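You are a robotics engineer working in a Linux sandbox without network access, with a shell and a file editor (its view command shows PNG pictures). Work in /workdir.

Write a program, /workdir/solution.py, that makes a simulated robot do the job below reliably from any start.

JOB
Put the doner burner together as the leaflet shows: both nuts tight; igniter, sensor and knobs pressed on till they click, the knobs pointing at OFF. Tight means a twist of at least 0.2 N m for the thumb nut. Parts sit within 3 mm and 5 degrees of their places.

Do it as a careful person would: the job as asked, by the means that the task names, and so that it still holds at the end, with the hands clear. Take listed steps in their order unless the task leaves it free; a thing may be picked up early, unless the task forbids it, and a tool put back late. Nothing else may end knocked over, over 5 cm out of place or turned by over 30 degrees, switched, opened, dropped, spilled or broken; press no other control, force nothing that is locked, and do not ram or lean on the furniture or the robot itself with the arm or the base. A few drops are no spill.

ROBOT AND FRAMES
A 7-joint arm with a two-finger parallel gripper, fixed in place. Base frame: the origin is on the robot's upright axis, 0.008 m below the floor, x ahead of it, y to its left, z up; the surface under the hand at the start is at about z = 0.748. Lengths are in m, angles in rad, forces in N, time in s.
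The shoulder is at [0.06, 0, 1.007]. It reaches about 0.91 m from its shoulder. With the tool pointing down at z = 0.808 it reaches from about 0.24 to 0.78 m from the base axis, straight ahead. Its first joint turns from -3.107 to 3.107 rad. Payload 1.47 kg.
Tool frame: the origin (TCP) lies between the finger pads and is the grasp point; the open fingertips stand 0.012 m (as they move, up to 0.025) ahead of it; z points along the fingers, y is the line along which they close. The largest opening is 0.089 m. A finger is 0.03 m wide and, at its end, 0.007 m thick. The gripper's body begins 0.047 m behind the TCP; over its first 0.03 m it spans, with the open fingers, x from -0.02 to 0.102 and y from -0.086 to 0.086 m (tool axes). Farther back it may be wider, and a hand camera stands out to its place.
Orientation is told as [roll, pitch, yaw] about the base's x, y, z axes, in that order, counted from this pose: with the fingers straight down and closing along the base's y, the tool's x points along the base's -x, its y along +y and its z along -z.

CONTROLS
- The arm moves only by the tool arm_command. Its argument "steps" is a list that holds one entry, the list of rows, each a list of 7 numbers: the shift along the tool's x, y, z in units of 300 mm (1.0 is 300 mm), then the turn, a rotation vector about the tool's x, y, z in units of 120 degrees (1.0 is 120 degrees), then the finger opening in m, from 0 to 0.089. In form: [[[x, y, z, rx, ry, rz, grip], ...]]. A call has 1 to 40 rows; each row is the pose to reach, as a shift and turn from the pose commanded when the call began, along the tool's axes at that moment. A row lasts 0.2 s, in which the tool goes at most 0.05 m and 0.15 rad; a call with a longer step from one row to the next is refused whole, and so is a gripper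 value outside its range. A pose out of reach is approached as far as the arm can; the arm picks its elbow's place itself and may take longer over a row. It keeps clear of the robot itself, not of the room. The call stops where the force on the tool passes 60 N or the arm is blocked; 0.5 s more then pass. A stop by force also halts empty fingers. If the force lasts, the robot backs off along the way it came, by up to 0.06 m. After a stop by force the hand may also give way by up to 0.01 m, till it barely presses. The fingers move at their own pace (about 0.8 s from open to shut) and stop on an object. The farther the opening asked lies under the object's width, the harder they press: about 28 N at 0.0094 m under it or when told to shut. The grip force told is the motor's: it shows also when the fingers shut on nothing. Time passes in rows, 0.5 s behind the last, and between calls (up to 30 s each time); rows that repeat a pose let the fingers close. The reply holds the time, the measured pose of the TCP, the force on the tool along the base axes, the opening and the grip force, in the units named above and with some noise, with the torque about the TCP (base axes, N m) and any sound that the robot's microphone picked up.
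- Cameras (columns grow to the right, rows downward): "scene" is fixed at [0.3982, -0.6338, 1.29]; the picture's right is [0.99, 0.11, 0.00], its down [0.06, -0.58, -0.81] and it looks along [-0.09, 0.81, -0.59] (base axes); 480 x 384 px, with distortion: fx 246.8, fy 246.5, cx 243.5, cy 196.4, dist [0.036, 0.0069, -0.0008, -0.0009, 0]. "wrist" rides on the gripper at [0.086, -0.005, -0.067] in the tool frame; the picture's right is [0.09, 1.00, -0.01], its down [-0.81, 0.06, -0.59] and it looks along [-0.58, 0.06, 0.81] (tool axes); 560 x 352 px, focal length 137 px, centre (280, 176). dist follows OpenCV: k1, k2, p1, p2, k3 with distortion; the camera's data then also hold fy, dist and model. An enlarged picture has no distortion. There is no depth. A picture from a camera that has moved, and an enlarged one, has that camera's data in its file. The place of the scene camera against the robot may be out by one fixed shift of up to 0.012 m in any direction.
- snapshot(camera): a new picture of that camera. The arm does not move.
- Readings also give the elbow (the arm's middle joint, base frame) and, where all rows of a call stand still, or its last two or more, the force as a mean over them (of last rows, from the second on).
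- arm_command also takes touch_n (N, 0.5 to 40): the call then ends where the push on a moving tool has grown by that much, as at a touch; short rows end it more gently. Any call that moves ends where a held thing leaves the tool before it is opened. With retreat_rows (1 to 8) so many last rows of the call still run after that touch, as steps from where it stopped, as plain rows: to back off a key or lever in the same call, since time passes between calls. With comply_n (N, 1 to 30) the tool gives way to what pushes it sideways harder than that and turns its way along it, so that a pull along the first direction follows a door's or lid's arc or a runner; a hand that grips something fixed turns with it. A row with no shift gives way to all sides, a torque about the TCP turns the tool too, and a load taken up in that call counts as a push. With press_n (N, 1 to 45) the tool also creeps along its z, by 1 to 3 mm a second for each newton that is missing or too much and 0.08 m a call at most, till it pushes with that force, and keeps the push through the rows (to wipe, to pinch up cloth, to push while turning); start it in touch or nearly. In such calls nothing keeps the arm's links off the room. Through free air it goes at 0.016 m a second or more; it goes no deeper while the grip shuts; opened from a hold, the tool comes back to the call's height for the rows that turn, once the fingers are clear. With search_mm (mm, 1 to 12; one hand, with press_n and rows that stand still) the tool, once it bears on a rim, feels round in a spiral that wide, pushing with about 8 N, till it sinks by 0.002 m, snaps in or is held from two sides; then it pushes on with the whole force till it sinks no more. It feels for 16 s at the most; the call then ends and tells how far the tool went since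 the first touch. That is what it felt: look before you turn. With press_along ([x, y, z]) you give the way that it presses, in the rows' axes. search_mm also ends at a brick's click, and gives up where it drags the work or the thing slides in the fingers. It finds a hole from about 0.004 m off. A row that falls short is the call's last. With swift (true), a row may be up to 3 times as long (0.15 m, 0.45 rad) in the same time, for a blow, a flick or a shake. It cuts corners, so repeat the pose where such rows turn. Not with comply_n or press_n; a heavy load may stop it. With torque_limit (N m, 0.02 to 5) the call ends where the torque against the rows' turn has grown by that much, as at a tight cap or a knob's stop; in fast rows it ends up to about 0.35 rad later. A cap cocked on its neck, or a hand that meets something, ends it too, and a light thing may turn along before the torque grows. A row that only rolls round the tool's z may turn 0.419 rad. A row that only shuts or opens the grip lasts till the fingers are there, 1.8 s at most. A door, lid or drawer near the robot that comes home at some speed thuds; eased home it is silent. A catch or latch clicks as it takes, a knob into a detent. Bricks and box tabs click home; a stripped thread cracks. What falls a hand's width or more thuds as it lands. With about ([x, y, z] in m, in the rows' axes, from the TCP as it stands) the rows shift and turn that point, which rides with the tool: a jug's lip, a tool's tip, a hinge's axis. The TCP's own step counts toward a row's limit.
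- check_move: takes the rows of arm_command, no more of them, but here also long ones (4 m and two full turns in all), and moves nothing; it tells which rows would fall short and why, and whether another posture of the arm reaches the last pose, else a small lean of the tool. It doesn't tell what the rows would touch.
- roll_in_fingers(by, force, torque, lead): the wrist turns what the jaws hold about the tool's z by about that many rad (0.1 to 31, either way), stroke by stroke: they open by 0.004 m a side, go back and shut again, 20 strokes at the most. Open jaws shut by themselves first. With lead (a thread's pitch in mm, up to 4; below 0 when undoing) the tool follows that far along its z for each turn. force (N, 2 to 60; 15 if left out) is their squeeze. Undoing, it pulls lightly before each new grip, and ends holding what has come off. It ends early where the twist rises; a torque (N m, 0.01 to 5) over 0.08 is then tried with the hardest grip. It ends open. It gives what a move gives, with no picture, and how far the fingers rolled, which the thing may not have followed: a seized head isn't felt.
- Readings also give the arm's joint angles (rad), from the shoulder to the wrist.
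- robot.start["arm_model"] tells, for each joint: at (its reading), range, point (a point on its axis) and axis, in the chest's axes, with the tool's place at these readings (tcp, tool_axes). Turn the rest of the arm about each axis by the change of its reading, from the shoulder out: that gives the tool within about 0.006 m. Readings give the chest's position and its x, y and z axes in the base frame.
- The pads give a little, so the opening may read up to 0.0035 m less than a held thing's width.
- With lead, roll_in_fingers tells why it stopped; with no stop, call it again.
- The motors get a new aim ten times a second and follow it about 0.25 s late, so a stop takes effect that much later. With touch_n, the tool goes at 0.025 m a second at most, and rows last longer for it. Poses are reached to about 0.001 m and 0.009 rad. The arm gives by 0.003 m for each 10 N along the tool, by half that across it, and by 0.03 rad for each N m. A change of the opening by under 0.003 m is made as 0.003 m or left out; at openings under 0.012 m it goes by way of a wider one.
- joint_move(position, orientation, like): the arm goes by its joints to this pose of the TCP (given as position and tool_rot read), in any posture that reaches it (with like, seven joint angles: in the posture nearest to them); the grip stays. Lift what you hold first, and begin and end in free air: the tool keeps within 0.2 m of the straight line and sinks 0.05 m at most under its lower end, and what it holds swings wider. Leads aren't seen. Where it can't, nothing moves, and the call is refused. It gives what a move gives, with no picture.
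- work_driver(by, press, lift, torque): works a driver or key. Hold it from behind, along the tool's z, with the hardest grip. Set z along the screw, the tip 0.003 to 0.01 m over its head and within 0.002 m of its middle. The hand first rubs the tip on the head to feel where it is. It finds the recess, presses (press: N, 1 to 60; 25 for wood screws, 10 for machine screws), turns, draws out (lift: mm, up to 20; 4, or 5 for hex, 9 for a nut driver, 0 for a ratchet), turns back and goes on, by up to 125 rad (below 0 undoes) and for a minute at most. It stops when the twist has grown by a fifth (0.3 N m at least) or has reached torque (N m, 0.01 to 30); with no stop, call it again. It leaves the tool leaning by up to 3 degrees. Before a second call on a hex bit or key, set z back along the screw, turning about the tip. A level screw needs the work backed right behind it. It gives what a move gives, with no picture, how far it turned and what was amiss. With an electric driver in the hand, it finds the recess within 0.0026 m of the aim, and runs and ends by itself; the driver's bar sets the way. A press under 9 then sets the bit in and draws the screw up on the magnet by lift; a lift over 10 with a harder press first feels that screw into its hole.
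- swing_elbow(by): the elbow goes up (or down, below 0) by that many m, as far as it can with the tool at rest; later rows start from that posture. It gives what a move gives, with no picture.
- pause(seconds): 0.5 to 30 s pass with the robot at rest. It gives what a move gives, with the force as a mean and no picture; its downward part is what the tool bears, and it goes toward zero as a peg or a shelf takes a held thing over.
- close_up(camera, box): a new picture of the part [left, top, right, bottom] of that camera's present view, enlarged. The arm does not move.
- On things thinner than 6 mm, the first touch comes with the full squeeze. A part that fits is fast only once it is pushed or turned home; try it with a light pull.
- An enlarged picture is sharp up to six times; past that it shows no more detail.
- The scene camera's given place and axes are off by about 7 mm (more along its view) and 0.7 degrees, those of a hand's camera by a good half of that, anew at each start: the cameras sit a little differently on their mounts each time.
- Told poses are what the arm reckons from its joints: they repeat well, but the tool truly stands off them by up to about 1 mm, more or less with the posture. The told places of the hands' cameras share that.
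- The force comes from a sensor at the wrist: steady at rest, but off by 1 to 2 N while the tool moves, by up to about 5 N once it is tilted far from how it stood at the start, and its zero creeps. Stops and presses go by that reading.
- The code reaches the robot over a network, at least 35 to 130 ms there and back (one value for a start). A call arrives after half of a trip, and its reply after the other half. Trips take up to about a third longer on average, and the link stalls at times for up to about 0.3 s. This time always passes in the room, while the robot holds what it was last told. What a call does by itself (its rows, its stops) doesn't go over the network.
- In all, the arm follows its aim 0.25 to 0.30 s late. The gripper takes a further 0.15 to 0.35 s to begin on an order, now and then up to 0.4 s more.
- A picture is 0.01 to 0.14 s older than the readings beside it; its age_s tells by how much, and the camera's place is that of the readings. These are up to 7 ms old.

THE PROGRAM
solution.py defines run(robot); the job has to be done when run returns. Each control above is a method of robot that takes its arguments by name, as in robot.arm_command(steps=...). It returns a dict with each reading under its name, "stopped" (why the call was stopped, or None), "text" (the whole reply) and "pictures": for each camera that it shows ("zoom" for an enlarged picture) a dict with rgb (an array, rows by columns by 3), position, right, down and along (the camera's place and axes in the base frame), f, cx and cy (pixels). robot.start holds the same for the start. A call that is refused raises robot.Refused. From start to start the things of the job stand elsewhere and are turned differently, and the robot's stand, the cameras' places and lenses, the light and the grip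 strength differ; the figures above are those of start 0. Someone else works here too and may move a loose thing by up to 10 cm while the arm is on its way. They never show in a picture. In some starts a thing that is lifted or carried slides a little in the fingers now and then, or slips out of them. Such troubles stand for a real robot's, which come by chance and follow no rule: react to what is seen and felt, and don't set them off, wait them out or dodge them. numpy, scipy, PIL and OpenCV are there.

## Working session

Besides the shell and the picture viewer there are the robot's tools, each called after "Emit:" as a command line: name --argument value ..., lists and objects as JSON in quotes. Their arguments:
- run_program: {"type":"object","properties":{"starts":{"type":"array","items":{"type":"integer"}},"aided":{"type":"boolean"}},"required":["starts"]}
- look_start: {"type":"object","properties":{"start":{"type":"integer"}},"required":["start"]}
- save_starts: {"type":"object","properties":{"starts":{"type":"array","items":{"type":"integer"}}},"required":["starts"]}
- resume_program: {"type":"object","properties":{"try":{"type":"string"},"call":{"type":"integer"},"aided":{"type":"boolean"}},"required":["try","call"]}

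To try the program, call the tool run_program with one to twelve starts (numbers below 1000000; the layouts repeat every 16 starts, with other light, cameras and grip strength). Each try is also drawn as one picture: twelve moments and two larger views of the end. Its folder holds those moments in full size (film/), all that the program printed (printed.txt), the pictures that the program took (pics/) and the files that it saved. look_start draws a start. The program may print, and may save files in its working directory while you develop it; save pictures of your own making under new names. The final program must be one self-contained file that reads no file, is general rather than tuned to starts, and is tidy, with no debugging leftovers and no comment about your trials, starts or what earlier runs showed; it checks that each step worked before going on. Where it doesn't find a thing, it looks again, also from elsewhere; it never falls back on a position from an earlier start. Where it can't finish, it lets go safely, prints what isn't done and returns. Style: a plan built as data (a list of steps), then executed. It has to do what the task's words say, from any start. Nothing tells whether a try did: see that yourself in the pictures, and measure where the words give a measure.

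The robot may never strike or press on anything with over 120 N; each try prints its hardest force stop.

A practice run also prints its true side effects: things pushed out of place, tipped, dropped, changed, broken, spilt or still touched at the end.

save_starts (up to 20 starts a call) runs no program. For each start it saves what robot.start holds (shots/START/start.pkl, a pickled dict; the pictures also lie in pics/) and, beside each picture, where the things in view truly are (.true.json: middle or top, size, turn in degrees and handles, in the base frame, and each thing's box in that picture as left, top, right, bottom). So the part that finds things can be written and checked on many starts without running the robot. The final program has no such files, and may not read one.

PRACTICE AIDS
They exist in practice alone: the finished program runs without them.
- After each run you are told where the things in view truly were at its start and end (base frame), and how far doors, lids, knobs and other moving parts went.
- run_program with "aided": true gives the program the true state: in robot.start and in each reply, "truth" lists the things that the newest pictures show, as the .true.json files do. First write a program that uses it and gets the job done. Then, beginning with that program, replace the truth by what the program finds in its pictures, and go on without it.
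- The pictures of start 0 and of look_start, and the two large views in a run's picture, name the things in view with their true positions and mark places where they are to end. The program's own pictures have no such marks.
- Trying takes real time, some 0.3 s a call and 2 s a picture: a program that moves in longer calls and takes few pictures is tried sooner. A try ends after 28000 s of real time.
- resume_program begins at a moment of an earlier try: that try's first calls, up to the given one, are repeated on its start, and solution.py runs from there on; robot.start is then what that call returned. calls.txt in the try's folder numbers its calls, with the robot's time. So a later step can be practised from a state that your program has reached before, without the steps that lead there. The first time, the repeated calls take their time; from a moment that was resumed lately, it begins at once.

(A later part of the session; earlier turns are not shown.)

View /workdir/tmp/m.png

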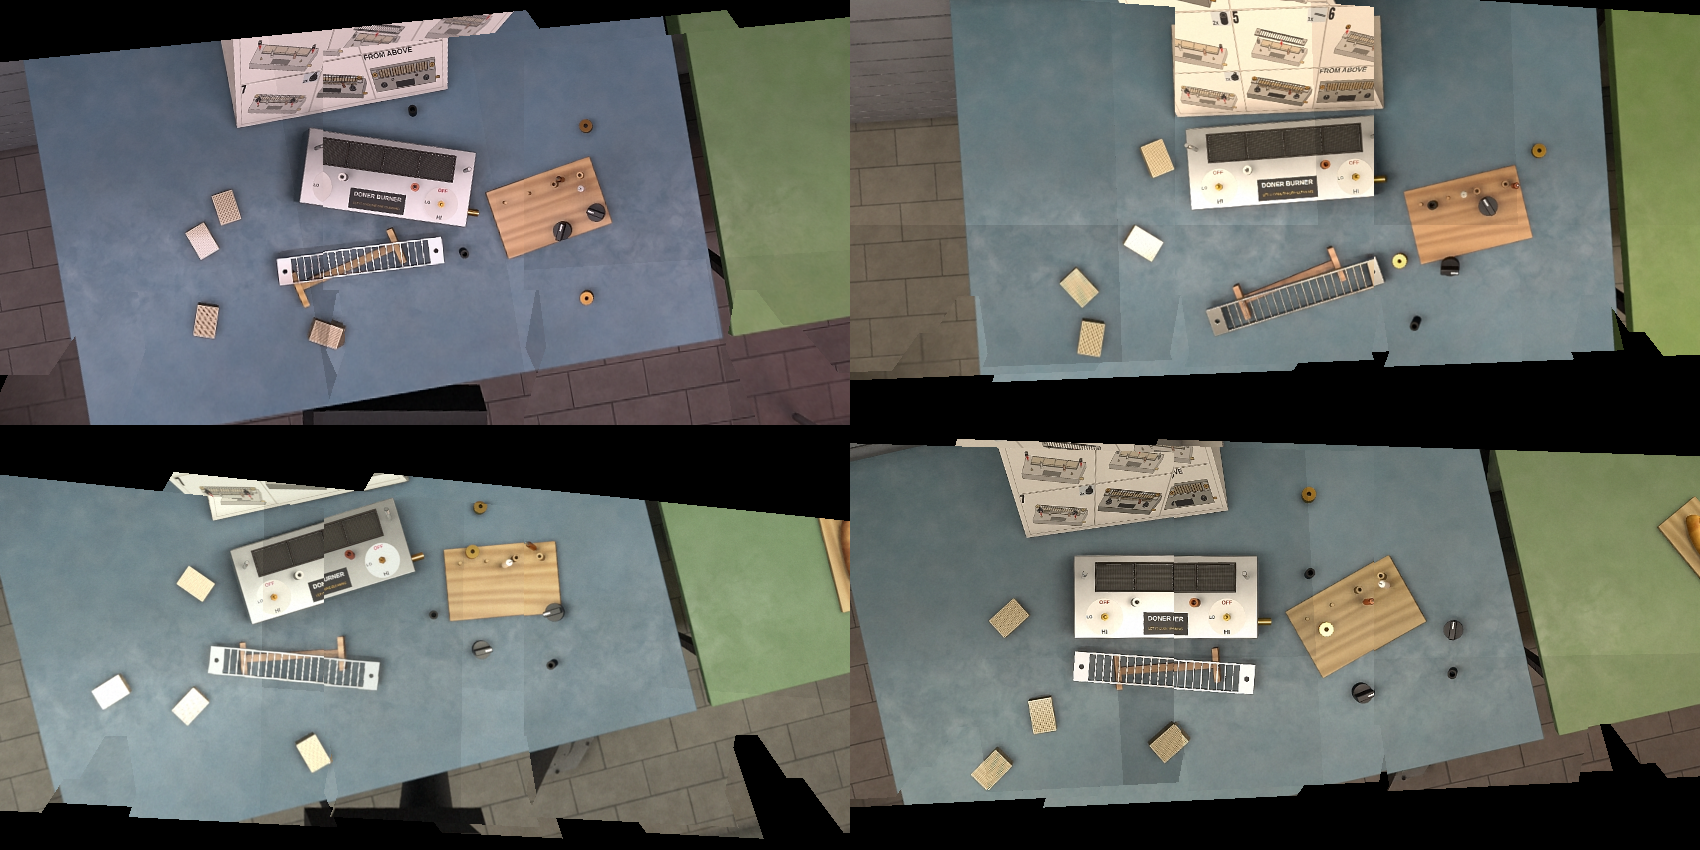

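```bash
cd /workdir && ls -la . src tmp data runs | head -150 && cat src/a_base.py src/b_solids.py
```

```text
.:
total 60
drwxr-xr-x  9 agent agent 4096 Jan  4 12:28 .
drwxr-xr-x 22 root  root  4096 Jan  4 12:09 ..
-rw-r--r--  1 agent agent  423 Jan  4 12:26 dat.py
drwxr-xr-x  2 agent agent 4096 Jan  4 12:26 data
-rw-r--r--  1 agent agent 2904 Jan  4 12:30 lib.py
-rw-r--r--  1 agent agent  836 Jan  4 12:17 mont.py
drwxr-xr-x  2 agent agent 4096 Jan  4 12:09 pics
drwxr-xr-x 22 agent agent 4096 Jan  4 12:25 runs
drwxr-xr-x 22 agent agent 4096 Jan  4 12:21 shots
-rw-r--r--  1 agent agent 4884 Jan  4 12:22 solution.py
drwxr-xr-x  2 agent agent 4096 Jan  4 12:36 src
drwxr-xr-x  3 agent agent 4096 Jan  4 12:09 start0
drwxr-xr-x  2 agent agent 4096 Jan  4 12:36 tmp

data:
total 189508
drwxr-xr-x 2 agent agent     4096 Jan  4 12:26 .
drwxr-xr-x 9 agent agent     4096 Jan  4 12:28 ..
-rw-r--r-- 1 agent agent 12497646 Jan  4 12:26 d0.pkl
-rw-r--r-- 1 agent agent 10391222 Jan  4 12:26 d1.pkl
-rw-r--r-- 1 agent agent 10902887 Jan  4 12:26 d10.pkl
-rw-r--r-- 1 agent agent 14295268 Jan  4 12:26 d11.pkl
-rw-r--r-- 1 agent agent 14457613 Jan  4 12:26 d12.pkl
-rw-r--r-- 1 agent agent 13159155 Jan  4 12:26 d13.pkl
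-rw-r--r-- 1 agent agent 12785325 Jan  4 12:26 d14.pkl
-rw-r--r-- 1 agent agent 10910707 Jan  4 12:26 d15.pkl
-rw-r--r-- 1 agent agent 12549960 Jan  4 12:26 d2.pkl
-rw-r--r-- 1 agent agent 12650310 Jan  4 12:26 d3.pkl
-rw-r--r-- 1 agent agent 12324549 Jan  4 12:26 d4.pkl
-rw-r--r-- 1 agent agent 10681834 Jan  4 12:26 d5.pkl
-rw-r--r-- 1 agent agent 11699143 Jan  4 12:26 d6.pkl
-rw-r--r-- 1 agent agent 10557202 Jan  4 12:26 d7.pkl
-rw-r--r-- 1 agent agent 12803530 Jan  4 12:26 d8.pkl
-rw-r--r-- 1 agent agent 11358049 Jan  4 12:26 d9.pkl

runs:
total 88
drwxr-xr-x 22 agent agent 4096 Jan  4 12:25 .
drwxr-xr-x  9 agent agent 4096 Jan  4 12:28 ..
drwxr-xr-x  3 agent agent 4096 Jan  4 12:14 002_start0
drwxr-xr-x  4 agent agent 4096 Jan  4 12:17 003_start0
drwxr-xr-x  4 agent agent 4096 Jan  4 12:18 004_start0
drwxr-xr-x  4 agent agent 4096 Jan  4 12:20 005_start0
drwxr-xr-x  4 agent agent 4096 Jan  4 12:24 007_start0
drwxr-xr-x  4 agent agent 4096 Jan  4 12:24 007_start1
drwxr-xr-x  4 agent agent 4096 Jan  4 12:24 007_start2
drwxr-xr-x  4 agent agent 4096 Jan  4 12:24 007_start3
drwxr-xr-x  4 agent agent 4096 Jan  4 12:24 007_start4
drwxr-xr-x  4 agent agent 4096 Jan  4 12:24 007_start5
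drwxr-xr-x  4 agent agent 4096 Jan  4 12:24 007_start6
drwxr-xr-x  4 agent agent 4096 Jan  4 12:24 007_start7
drwxr-xr-x  4 agent agent 4096 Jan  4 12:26 008_start10
drwxr-xr-x  4 agent agent 4096 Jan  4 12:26 008_start11
drwxr-xr-x  4 agent agent 4096 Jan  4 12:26 008_start12
drwxr-xr-x  4 agent agent 4096 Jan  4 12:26 008_start13
drwxr-xr-x  4 agent agent 4096 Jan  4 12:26 008_start14
drwxr-xr-x  4 agent agent 4096 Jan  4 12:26 008_start15
drwxr-xr-x  4 agent agent 4096 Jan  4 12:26 008_start8
drwxr-xr-x  4 agent agent 4096 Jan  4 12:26 008_start9

src:
total 44
drwxr-xr-x 2 agent agent 4096 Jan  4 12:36 .
drwxr-xr-x 9 agent agent 4096 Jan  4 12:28 ..
-rw-r--r-- 1 agent agent 2280 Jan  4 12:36 a_base.py
-rw-r--r-- 1 agent agent 6834 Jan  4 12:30 b_solids.py
-rw-r--r-- 1 agent agent 4284 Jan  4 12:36 c_shapes.py
-rw-r--r-- 1 agent agent 4884 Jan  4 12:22 collect.py
-rw-r--r-- 1 agent agent 7381 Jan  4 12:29 d_vision.py

tmp:
total 12364
drwxr-xr-x 2 agent agent    4096 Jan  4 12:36 .
drwxr-xr-x 9 agent agent    4096 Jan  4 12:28 ..
-rw-r--r-- 1 agent agent    3533 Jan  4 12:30 cal.pkl
-rw-r--r-- 1 agent agent    2899 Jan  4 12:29 casefit.py
-rw-r--r-- 1 agent agent 1713269 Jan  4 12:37 m.png
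-rw-r--r-- 1 agent agent 1612558 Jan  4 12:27 m2.png
-rw-r--r-- 1 agent agent    1809 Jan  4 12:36 mosaic.py
-rw-r--r-- 1 agent agent     714 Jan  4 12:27 ortho.py
-rw-r--r-- 1 agent agent    1939 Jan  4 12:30 partfit.py
-rw-r--r-- 1 agent agent    4320 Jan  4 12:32 partfit2.py
-rw-r--r-- 1 agent agent     962 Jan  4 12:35 reach.py
-rw-r--r-- 1 agent agent 2344786 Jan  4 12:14 scenes0.png
-rw-r--r-- 1 agent agent 2338464 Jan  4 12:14 scenes1.png
-rw-r--r-- 1 agent agent 4600863 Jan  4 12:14 wrists.png
"""Puts the doner burner together as its leaflet shows.

The hand camera is calibrated on the burner case, every part is found by fitting its
shape to the edges in close-up pictures, and a list of steps (PLAN) is worked through.
Shapes are given in mm at nominal size; everything else is in m, rad, N and the base frame.
"""
from dataclasses import dataclass, field, replace
from functools import lru_cache

import cv2
import numpy as np
from scipy import ndimage
from scipy.spatial.transform import Rotation

UP = np.array([0.0, 0.0, 1.0])
MM = 0.001


class Trouble(Exception):
    """An action did not work out; its step may be tried again."""


# ---------------------------------------------------------------- geometry

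def turn(vector):
    return Rotation.from_rotvec(vector).as_matrix()


def turn_z(angle):
    return turn(UP * angle)


def turn_vector(matrix):
    return Rotation.from_matrix(matrix).as_rotvec()


def norm(v):
    return np.linalg.norm(v, axis=-1)


def unit(v):
    v = np.asarray(v, float)
    return v / (norm(v)[..., None] + 1e-12)


def wrap(angle):
    return (angle + np.pi) % (2 * np.pi) - np.pi


def heading(angle):
    return np.stack([np.cos(angle), np.sin(angle), np.zeros_like(angle)], -1)


def bearing(v):
    return np.arctan2(v[1], v[0])


def angle_between(a, b):
    return np.arctan2(norm(np.cross(a, b)), np.dot(a, b))


def swing(a, b):
    """The shortest turn, as a rotation vector, that takes direction a to b."""
    return unit(np.cross(a, b)) * angle_between(a, b)


@dataclass(frozen=True, eq=False)
class Pose:
    p: np.ndarray = field(default_factory=lambda: np.zeros(3))
    R: np.ndarray = field(default_factory=lambda: np.eye(3))

    def __mul__(self, other):
        return Pose(self.R @ other.p + self.p, self.R @ other.R)

    def inverse(self):
        return Pose(-self.R.T @ self.p, self.R.T)

    def out(self, points):
        return np.asarray(points) @ self.R.T + self.p

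    def into(self, points):
        return (np.asarray(points) - self.p) @ self.R

    def shifted(self, by):
        return Pose(self.p + by, self.R)

    def turned(self, vector, about=None):
        about = self.p if about is None else about
        R = turn(vector)
        return Pose(about + R @ (self.p - about), R @ self.R)


# ---------------------------------------------------------------- solids and their edges
# An edge sample is a row: point (3), tangent (3), sign. Seen from outside, sign +1 means
# that the side to the left of the tangent is the brighter one, -1 the darker, 0 either.

def line_samples(a, b, step, sign=0):
    a, b = np.asarray(a, float), np.asarray(b, float)
    n = max(1, int(norm(b - a) / step))
    points = a + np.outer((np.arange(n) + 0.5) / n, b - a)
    return np.column_stack([points, np.tile(unit(b - a), (n, 1)), np.full(n, sign)])


def ring_samples(x, y, z, r, step, sign=0):
    n = max(12, int(2 * np.pi * r / step))
    out = heading(np.arange(n) * 2 * np.pi / n)
    return np.column_stack([out * r + [x, y, z], np.cross(UP, out), np.full(n, sign)])


def rect_samples(x0, x1, y0, y1, z, step, sign=0):
    corners = [(x0, y0, z), (x1, y0, z), (x1, y1, z), (x0, y1, z)]
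    return np.vstack([line_samples(corners[i - 1], corners[i], step, sign) for i in range(4)])


def slab(start, way, low, high):
    way = np.where(np.abs(way) < 1e-9, 1e-9, way)
    a, b = (low - start) / way, (high - start) / way
    return np.minimum(a, b), np.maximum(a, b)


class Box:
    def __init__(self, x0, x1, y0, y1, z0, z1, edges="top bottom sides"):
        self.low, self.high = np.array([x0, y0, z0], float), np.array([x1, y1, z1], float)
        self.edges = edges

    def fixed_edges(self, step):
        (x0, y0, z0), (x1, y1, z1) = self.low, self.high
        found = [rect_samples(x0, x1, y0, y1, z, step)
                 for z, name in ((z1, "top"), (z0, "bottom")) if name in self.edges]
        if "sides" in self.edges:
            found += [line_samples((x, y, z0), (x, y, z1), step) for x in (x0, x1) for y in (y0, y1)]
        return found

    def contour(self, eye, step):
        return []

    def crossing(self, start, way, margin):
        near, far = slab(start, way, self.low - margin, self.high + margin)
        return near.max(-1), far.min(-1)

    def distance(self, points):
        outside = np.maximum(self.low - points, points - self.high)
        return norm(np.maximum(outside, 0)) + np.minimum(outside.max(-1), 0)

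    def surface(self, step):
        axes = [np.linspace(a, b, int((b - a) / step) + 2) for a, b in zip(self.low, self.high)]
        points = np.stack(np.meshgrid(*axes), -1).reshape(-1, 3)
        return points[self.distance(points) > -1e-6]


class Cylinder:
    def __init__(self, r, z0, z1, x=0.0, y=0.0, edges="top bottom sides"):
        self.r, self.z0, self.z1, self.xy, self.edges = r, z0, z1, np.array([x, y], float), edges

    def fixed_edges(self, step):
        return [ring_samples(*self.xy, z, self.r, step)
                for z, name in ((self.z1, "top"), (self.z0, "bottom")) if name in self.edges]

    def contour(self, eye, step):
        to_eye = eye[:2] - self.xy
        if "sides" not in self.edges or norm(to_eye) < 1.5 * self.r:
            return []
        half = np.arccos(self.r / norm(to_eye))
        feet = [self.xy + self.r * heading(bearing(to_eye) + side * half)[:2] for side in (-1, 1)]
        return [line_samples((*foot, self.z0), (*foot, self.z1), step) for foot in feet]

    def crossing(self, start, way, margin):
        near, far = slab(start[..., 2], way[..., 2], self.z0 - margin, self.z1 + margin)
        offset, flat = start[..., :2] - self.xy, way[..., :2]
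        a, b = (flat ** 2).sum(-1) + 1e-12, (offset * flat).sum(-1)
        square = b * b - a * ((offset ** 2).sum(-1) - (self.r + margin) ** 2)
        root = np.sign(square) * np.sqrt(np.abs(square))
        return np.maximum(near, (-b - root) / a), np.minimum(far, (-b + root) / a)

    def distance(self, points):
        outside = np.stack([norm(points[..., :2] - self.xy) - self.r,
                            np.maximum(self.z0 - points[..., 2], points[..., 2] - self.z1)], -1)
        return norm(np.maximum(outside, 0)) + np.minimum(outside.max(-1), 0)

    def surface(self, step):
        levels = np.linspace(self.z0, self.z1, int((self.z1 - self.z0) / step) + 2)
        rings = [(z, self.r) for z in levels] + [(z, self.r / 2) for z in (self.z0, self.z1)]
        return np.vstack([ring_samples(*self.xy, z, r, step)[:, :3] for z, r in rings])


class Shape:
    """A union of solids with marks (prints, holes) on it. A dark shape shows no creases."""

    def __init__(self, solids, marks=(), step=1.5, grain=4.0, dark=False):
        self.solids, self.step, self.dark = solids, step, dark
        self.fixed = np.vstack([e for solid in solids for e in solid.fixed_edges(step)] + [np.zeros((0, 7))])
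        self.marks = np.vstack([*marks, np.zeros((0, 7))])
        self.cloud = np.vstack([solid.surface(grain) for solid in solids])
        self.cloud = self.cloud[self.distance(self.cloud) > -0.1]
        self.middle = (self.cloud.min(0) + self.cloud.max(0)) / 2
        self.radius = norm(self.cloud - self.middle).max()

    def hides(self, points, eye, margin):
        hidden = np.zeros(points.shape[:-1], bool)
        for solid in self.solids:
            near, far = solid.crossing(points, eye - points, margin)
            hidden |= (far > near) & (far > 0) & (near < 1)
        return hidden

    def visible_edges(self, eye):
        samples = np.vstack([self.fixed] + [e for s in self.solids for e in s.contour(eye, self.step)])
        if self.dark:
            left = 0.3 * unit(np.cross(eye - samples[:, :3], samples[:, 3:6]))
            covered = [self.hides(2 * (samples[:, :3] + side * left) - eye, eye, 0) for side in (-1, 1)]
            samples[:, 6] = covered[0].astype(float) - covered[1]
            samples = samples[samples[:, 6] != 0]
        samples = np.vstack([samples, self.marks])
        return samples[~self.hides(samples[:, :3], eye, -0.15)]

    def distance(self, points):
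        return np.min([solid.distance(points) for solid in self.solids], 0)


@dataclass(frozen=True, eq=False)
class Body:
    """A shape of a given size at a pose."""
    kind: str
    shape: Shape
    pose: Pose
    scale: float = 1.0

    def out(self, points):
        return self.pose.out(np.asarray(points, float) * (self.scale * MM))

    def into(self, points):
        return self.pose.into(points) / (self.scale * MM)

    def at(self, pose):
        return replace(self, pose=pose)

    def distance(self, points):
        return self.shape.distance(self.into(points)) * self.scale * MM

    def hides(self, points, eye, margin=1.0):
        return self.shape.hides(self.into(points), self.into(eye), margin)

    @property
    def middle(self):
        return self.out(self.shape.middle)

    @property
    def radius(self):
        return self.shape.radius * self.scale * MM

    @property
    def cloud(self):
        return self.out(self.shape.cloud)

    @property
    def axis(self):
        return self.pose.R[:, 2]
```

```bash
cd /workdir && cat src/c_shapes.py src/d_vision.py
```

```text
# ---------------------------------------------------------------- the things of the job
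# The case's frame: origin in the middle of its top, x toward the gas inlet, y toward the tiles.

CASE_HEIGHT, STUD_TOP, SOCKET_TOP, STEM_TOP, RIM_TOP = 44.0, 46.0, 14.0, 16.0, 3.6
POCKETS = [(-105, 35), (-35, 35), (35, 35), (105, 35)]
STUDS = [(-162, 35), (162, 35)]
SOCKETS = [(-70, -10), (70, -10)]
DIALS = [(-125, -36), (125, -36)]
BOARD_TOP = 8.0


def case_shape():
    solids = [Box(-178.1, 178.1, -73.4, 74.6, -CASE_HEIGHT, 0, "top"),
              Box(-141.5, 141.5, 8.4, 61.6, 0, RIM_TOP, ""), Box(178, 204, -44, -28, -30, -14, "")]
    marks = [rect_samples(-54.8, 54.8, -67.7, -28.4, 0, 2, -1)]
    marks += [rect_samples(-141.5, 141.5, 8.4, 61.6, z, 2.5, -1) for z in (0, RIM_TOP)]
    for stud, socket, dial in zip(STUDS, SOCKETS, DIALS):
        solids += [Cylinder(3.8, 0, STUD_TOP - 0.8, *stud), Cylinder(7.85, 0, SOCKET_TOP, *socket),
                   Cylinder(6.5, 0, 5, *dial, ""), Cylinder(2.8, 5, STEM_TOP - 0.3, *dial, "top sides")]
        marks += [ring_samples(*dial, 0, 33.5, 3), ring_samples(*socket, SOCKET_TOP, 3.3, 1.5, -1)]
    return Shape(solids, marks, step=2.0, grain=6.0)


def guard_shape():
    solids = [Box(148, 176, -28, 28, 0, 7.6, "top bottom"), Box(-176, -148, -28, 28, 0, 7.6, "top bottom"),
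              Box(-149, 149, 25, 28, 0, 7.6, "top bottom"), Box(-149, 149, -28, -25, 0, 7.6, "top bottom")]
    return Shape(solids, [ring_samples(x, 0, 7.6, 4.8, 1.0) for x, _ in STUDS], step=3.0)


def probe_shape(tip_radius, tip_top):
    return Shape([Cylinder(3, 0, 13, edges="bottom sides"), Cylinder(6, 11.8, 36),
                  Cylinder(3.5, 36, 38.5, edges=""), Cylinder(tip_radius, 38.5, tip_top, edges="top sides")],
                 step=1.0, grain=3.0)


def board_shape():
    posts = [Cylinder(3.2, BOARD_TOP, 16, x, 42, "") for x in (-86, -30)]
    posts += [Cylinder(7, BOARD_TOP, 22, x, 42, "top") for x in (28, 85)]
    return Shape([Box(-114.5, 114.5, -74.5, 74.5, 0, BOARD_TOP - 0.4, "top")] + posts,
                 [ring_samples(x, 42, 22, 3.6, 1.0, -1) for x in (28, 85)], step=4.0, grain=5.0)


SHAPES = {
    "case": case_shape(),
    "board": board_shape(),
    "guard": guard_shape(),
    "tile": Shape([Box(-32.4, 32.4, -22.4, 22.4, 0.4, 12.5)], step=2.0),
    "igniter": probe_shape(1.33, 49.5),
    "sensor": probe_shape(2.3, 48.5),
    "spacer": Shape([Cylinder(8.9, 0.2, 21.8)], [ring_samples(0, 0, 21.8, 5.3, 1.5, -1),
                                                 ring_samples(0, 0, 0.2, 5.3, 1.5, 1)], 1.2, 3.0, dark=True),
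    "nut": Shape([Cylinder(13.45, 4, 14), Cylinder(8, 0, 4, edges="bottom sides")],
                 [ring_samples(0, 0, 14, 4.4, 0.8, -1), ring_samples(0, 0, 0, 4.4, 0.8, 1)], 1.3, 3.0),
    "knob": Shape([Cylinder(19, 0, 11.4), Box(-5.4, 5.4, -17.4, 17.4, 10.4, 26.8)],
                  [rect_samples(-1.42, 1.42, 2.9, 16.2, 28, 0.6, 1)], dark=True),
}


# ---------------------------------------------------------------- the hand

def tip_depth(opening):
    """How far the fingertips stand ahead of the TCP; they swing on links."""
    return np.sqrt(0.055 ** 2 - (opening / 2 - 0.0092) ** 2) - 0.0304


def mirrored(x0, x1, y0, y1, z0, z1):
    return [Box(x0, x1, y0, y1, z0, z1), Box(x0, x1, -y1, -y0, z0, z1)]


def finger_outline(opening):
    """The ends of the fingers as the hand camera sees them."""
    y, z = opening / MM / 2, tip_depth(opening) / MM - 1.8
    shape = Shape(mirrored(-14.3, 13.5, y, y + 1.1, z - 34, z + 1) + mirrored(-16.8, 16.1, y + 1, y + 6.9, z - 34, z),
                  step=0.7, grain=20, dark=True)
    shape.fixed = shape.fixed[shape.fixed[:, 2] > z - 14]
    return shape


@lru_cache(maxsize=256)
def hand_shape(opening_mm):
    """The room that the fingers, the gripper, its camera and the wrist take."""
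    y, z = opening_mm / 2, tip_depth(opening_mm * MM) / MM
    return Shape(mirrored(-16, 16, y, y + 7, z - 18, z) + mirrored(-16.5, 16.5, y, y + 12, z - 36, z - 18)
                 + mirrored(-19, 19, y, y + 24, z - 52, z - 36) + mirrored(-19, 19, min(y, 12), y + 42, -47, z - 52)
                 + [Box(-30, 30, -86, 86, -77, -47), Box(60, 104, -32, 32, -115, -47),
                    Box(-45, 60, -62, 62, -300, -77)], grain=12)


# ---------------------------------------------------------------- pictures and shape fitting

class View:
    """A picture with its camera; mount corrects the camera's told pose."""

    def __init__(self, picture, mount=Pose(), blockers=()):
        self.rgb = np.asarray(picture["rgb"], np.float32)
        self.height, self.width = self.rgb.shape[:2]
        self.f, self.centre = picture["f"], np.array([picture["cx"], picture["cy"]]) - 0.5
        axes = np.column_stack([picture["right"], picture["down"], picture["along"]])
        self.told = Pose(np.array(picture["position"], float), Rotation.from_matrix(axes).as_matrix())
        self.pose = self.told * mount
        self.blockers = list(blockers)
        self.layers = {}

    def project(self, points, pose=None):
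        q = (pose or self.pose).into(points)
        return self.centre + self.f * q[..., :2] / np.maximum(q[..., 2:], 1e-4)

    def onto_level(self, pixels, z):
        flat = (np.asarray(pixels, float) - self.centre) / self.f
        rays = np.concatenate([flat, np.ones_like(flat[..., :1])], -1) @ self.pose.R.T
        return self.pose.p + rays * (z - self.pose.p[2]) / np.minimum(rays[..., 2:], -1e-3)

    def holds(self, pixels, border=1):
        return ((pixels >= border) & (pixels <= [self.width - 1 - border, self.height - 1 - border])).all(-1)

    def sees(self, points, others=()):
        seen = self.holds(self.project(points), 2)
        for body in [*self.blockers, *others]:
            seen &= ~body.hides(points, self.pose.p)
        return seen

    def pixel_size(self, points):
        return np.maximum(self.pose.into(points)[..., 2], 0.02) / self.f

    def layer(self, blur):
        """Brightness and two colour differences, blurred."""
        blur = 0.7 * 1.5 ** max(0, round(np.log(max(blur, 0.1) / 0.7) / np.log(1.5)))
        if blur not in self.layers:
            mix = np.array([[0.33, 0.34, 0.33], [1.0, 0.0, -1.0], [0.6, -1.2, 0.6]], np.float32)
            self.layers[blur] = cv2.GaussianBlur(self.rgb @ mix.T, (0, 0), blur)
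        return self.layers[blur], blur


def sample(image, pixels):
    """Bilinear look-up at pixels of any array shape (..., 2)."""
    flat = pixels.reshape(-1, 2).astype(np.float32)
    padded = np.vstack([flat, np.zeros((-len(flat) % 512 or 512, 2), np.float32)]).reshape(-1, 512, 2)
    values = cv2.remap(image, padded, None, cv2.INTER_LINEAR, borderMode=cv2.BORDER_REPLICATE)
    return values.reshape(-1, *image.shape[2:])[:len(flat)].reshape(*pixels.shape[:-1], *image.shape[2:])


@dataclass
class Edges:
    """The visible edge samples of a body in one view, and where the picture shows them."""
    local: np.ndarray
    pixels: np.ndarray
    normals: np.ndarray
    signs: np.ndarray
    sizes: np.ndarray
    found: np.ndarray = None
    weights: np.ndarray = None


def expected_edges(view, body, others=()):
    samples = body.shape.visible_edges(body.into(view.pose.p))
    samples = samples[view.sees(body.out(samples[:, :3]), others)]
    points = body.out(samples[:, :3])
    pixels = view.project(points)
    along = unit(view.project(body.out(samples[:, :3] + 0.1 * samples[:, 3:6])) - pixels)
    normals = np.column_stack([along[:, 1], -along[:, 0]])
    return Edges(samples[:, :3], pixels, normals, samples[:, 6], view.pixel_size(points))


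def colour_step(image, spots, gap, signs):
    """The size of the colour step of the wanted sign across the spots: plain and as a contrast."""
    ahead, behind = sample(image, spots + gap), sample(image, spots - gap)
    step = ahead - behind
    size = np.sqrt(np.einsum("...i,...i", step, step)) * (step[..., 0] * signs >= 0)
    return size, size / (40 + (ahead[..., 0] + behind[..., 0]) / 2)


def clearness(contrast):
    return contrast ** 2 / (contrast ** 2 + 0.05 ** 2)


def find_edges(view, body, window, others=()):
    """Looks up to window (m) to either side of each expected edge sample."""
    edges = expected_edges(view, body, others)
    if len(edges.local) == 0:
        return replace(edges, found=edges.pixels, weights=np.zeros(0))
    reach = np.maximum(window / edges.sizes, 1.5)
    image, blur = view.layer(np.median(reach) / 8)
    grid = np.linspace(-1.0, 1.0, 25)
    normals = edges.normals[:, None]
    spots = edges.pixels[:, None] + (reach[:, None] * grid)[..., None] * normals
    gap = (0.5 + 0.8 * blur) * normals
    size, contrast = colour_step(image, spots, gap, edges.signs[:, None])
    left, middle, right = size[:, :-2], size[:, 1:-1], size[:, 2:]
    merit = ((middle >= left) & (middle > right)) * np.sqrt(contrast[:, 1:-1]) * np.exp(-grid[1:-1] ** 2)
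    rows, best = np.arange(len(merit)), merit.argmax(1)
    a, b, c = left[rows, best], middle[rows, best], right[rows, best]
    offset = grid[best + 1] + np.clip((c - a) / (2 * (2 * b - a - c) + 1e-9), -0.5, 0.5) * (grid[1] - grid[0])
    edges.found = edges.pixels + (offset * reach)[:, None] * edges.normals
    edges.weights = clearness(contrast[rows, best + 1]) * (merit[rows, best] > 0) * view.holds(edges.found)
    return edges


def edge_errors(view, body, edges, camera=None):
    moved = view.project(body.out(edges.local), camera) - edges.found
    return (moved * edges.normals).sum(1) * edges.sizes


def robust_solve(errors_of, x, weights, tolerance, spread, rounds=4):
    """Gauss-Newton with Cauchy weights; spread is how far each unknown may be from zero."""
    errors = errors_of(x)
    jacobian = np.column_stack([(errors_of(x + d) - errors) / 1e-5 for d in 1e-5 * np.eye(len(x))])
    prior = 1 / np.maximum(spread, 1e-9) ** 2
    move = np.zeros(len(x))
    for _ in range(rounds):
        w = weights / (1 + ((errors + jacobian @ move) / tolerance) ** 2) / (3 * tolerance) ** 2
        move = -np.linalg.solve((jacobian.T * w) @ jacobian + np.diag(prior),
                                jacobian.T @ (w * errors) + prior * x)
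    return x + move


def displaced(body, x, axes=np.eye(3)):
    """The body shifted by x[:3], turned about its middle by x[3:6] and grown by x[6]."""
    pose = body.pose.turned(axes @ x[3:6], body.middle).shifted(axes @ x[:3])
    return replace(body, pose=pose, scale=body.scale * (1 + x[6]))


def match(views, body, others=()):
    """The share of the body's expected edges that the views show where they should be."""
    hits = []
    for view in views:
        edges = find_edges(view, body, 0.8 * MM, others)
        tolerance = np.maximum(0.6 * MM, 1.0 * edges.sizes)
        hits.append(edges.weights * np.exp(-(edge_errors(view, body, edges) / tolerance) ** 2))
    hits = np.concatenate(hits)
    return hits.sum() / (len(hits) + 5)


def fit(views, body, spread, windows=(4, 2.5, 1.5, 1, 0.7), others=(), axes=np.eye(3)):
    """Moves the body onto its edges. Spread: freedom in shift (3), turn (3) and size."""
    x = np.zeros(7)
    for window in windows:
        found = [(v, find_edges(v, displaced(body, x, axes), window * MM, others)) for v in views]
        weights = np.concatenate([e.weights for _, e in found])
        tolerance = np.maximum(0.3 * window * MM, 0.4 * np.concatenate([e.sizes for _, e in found]))

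        def errors_of(y):
            moved = displaced(body, y, axes)
            return np.concatenate([edge_errors(v, moved, e) for v, e in found])

        x = robust_solve(errors_of, x, weights, tolerance, np.asarray(spread, float))
    return displaced(body, x, axes)
```

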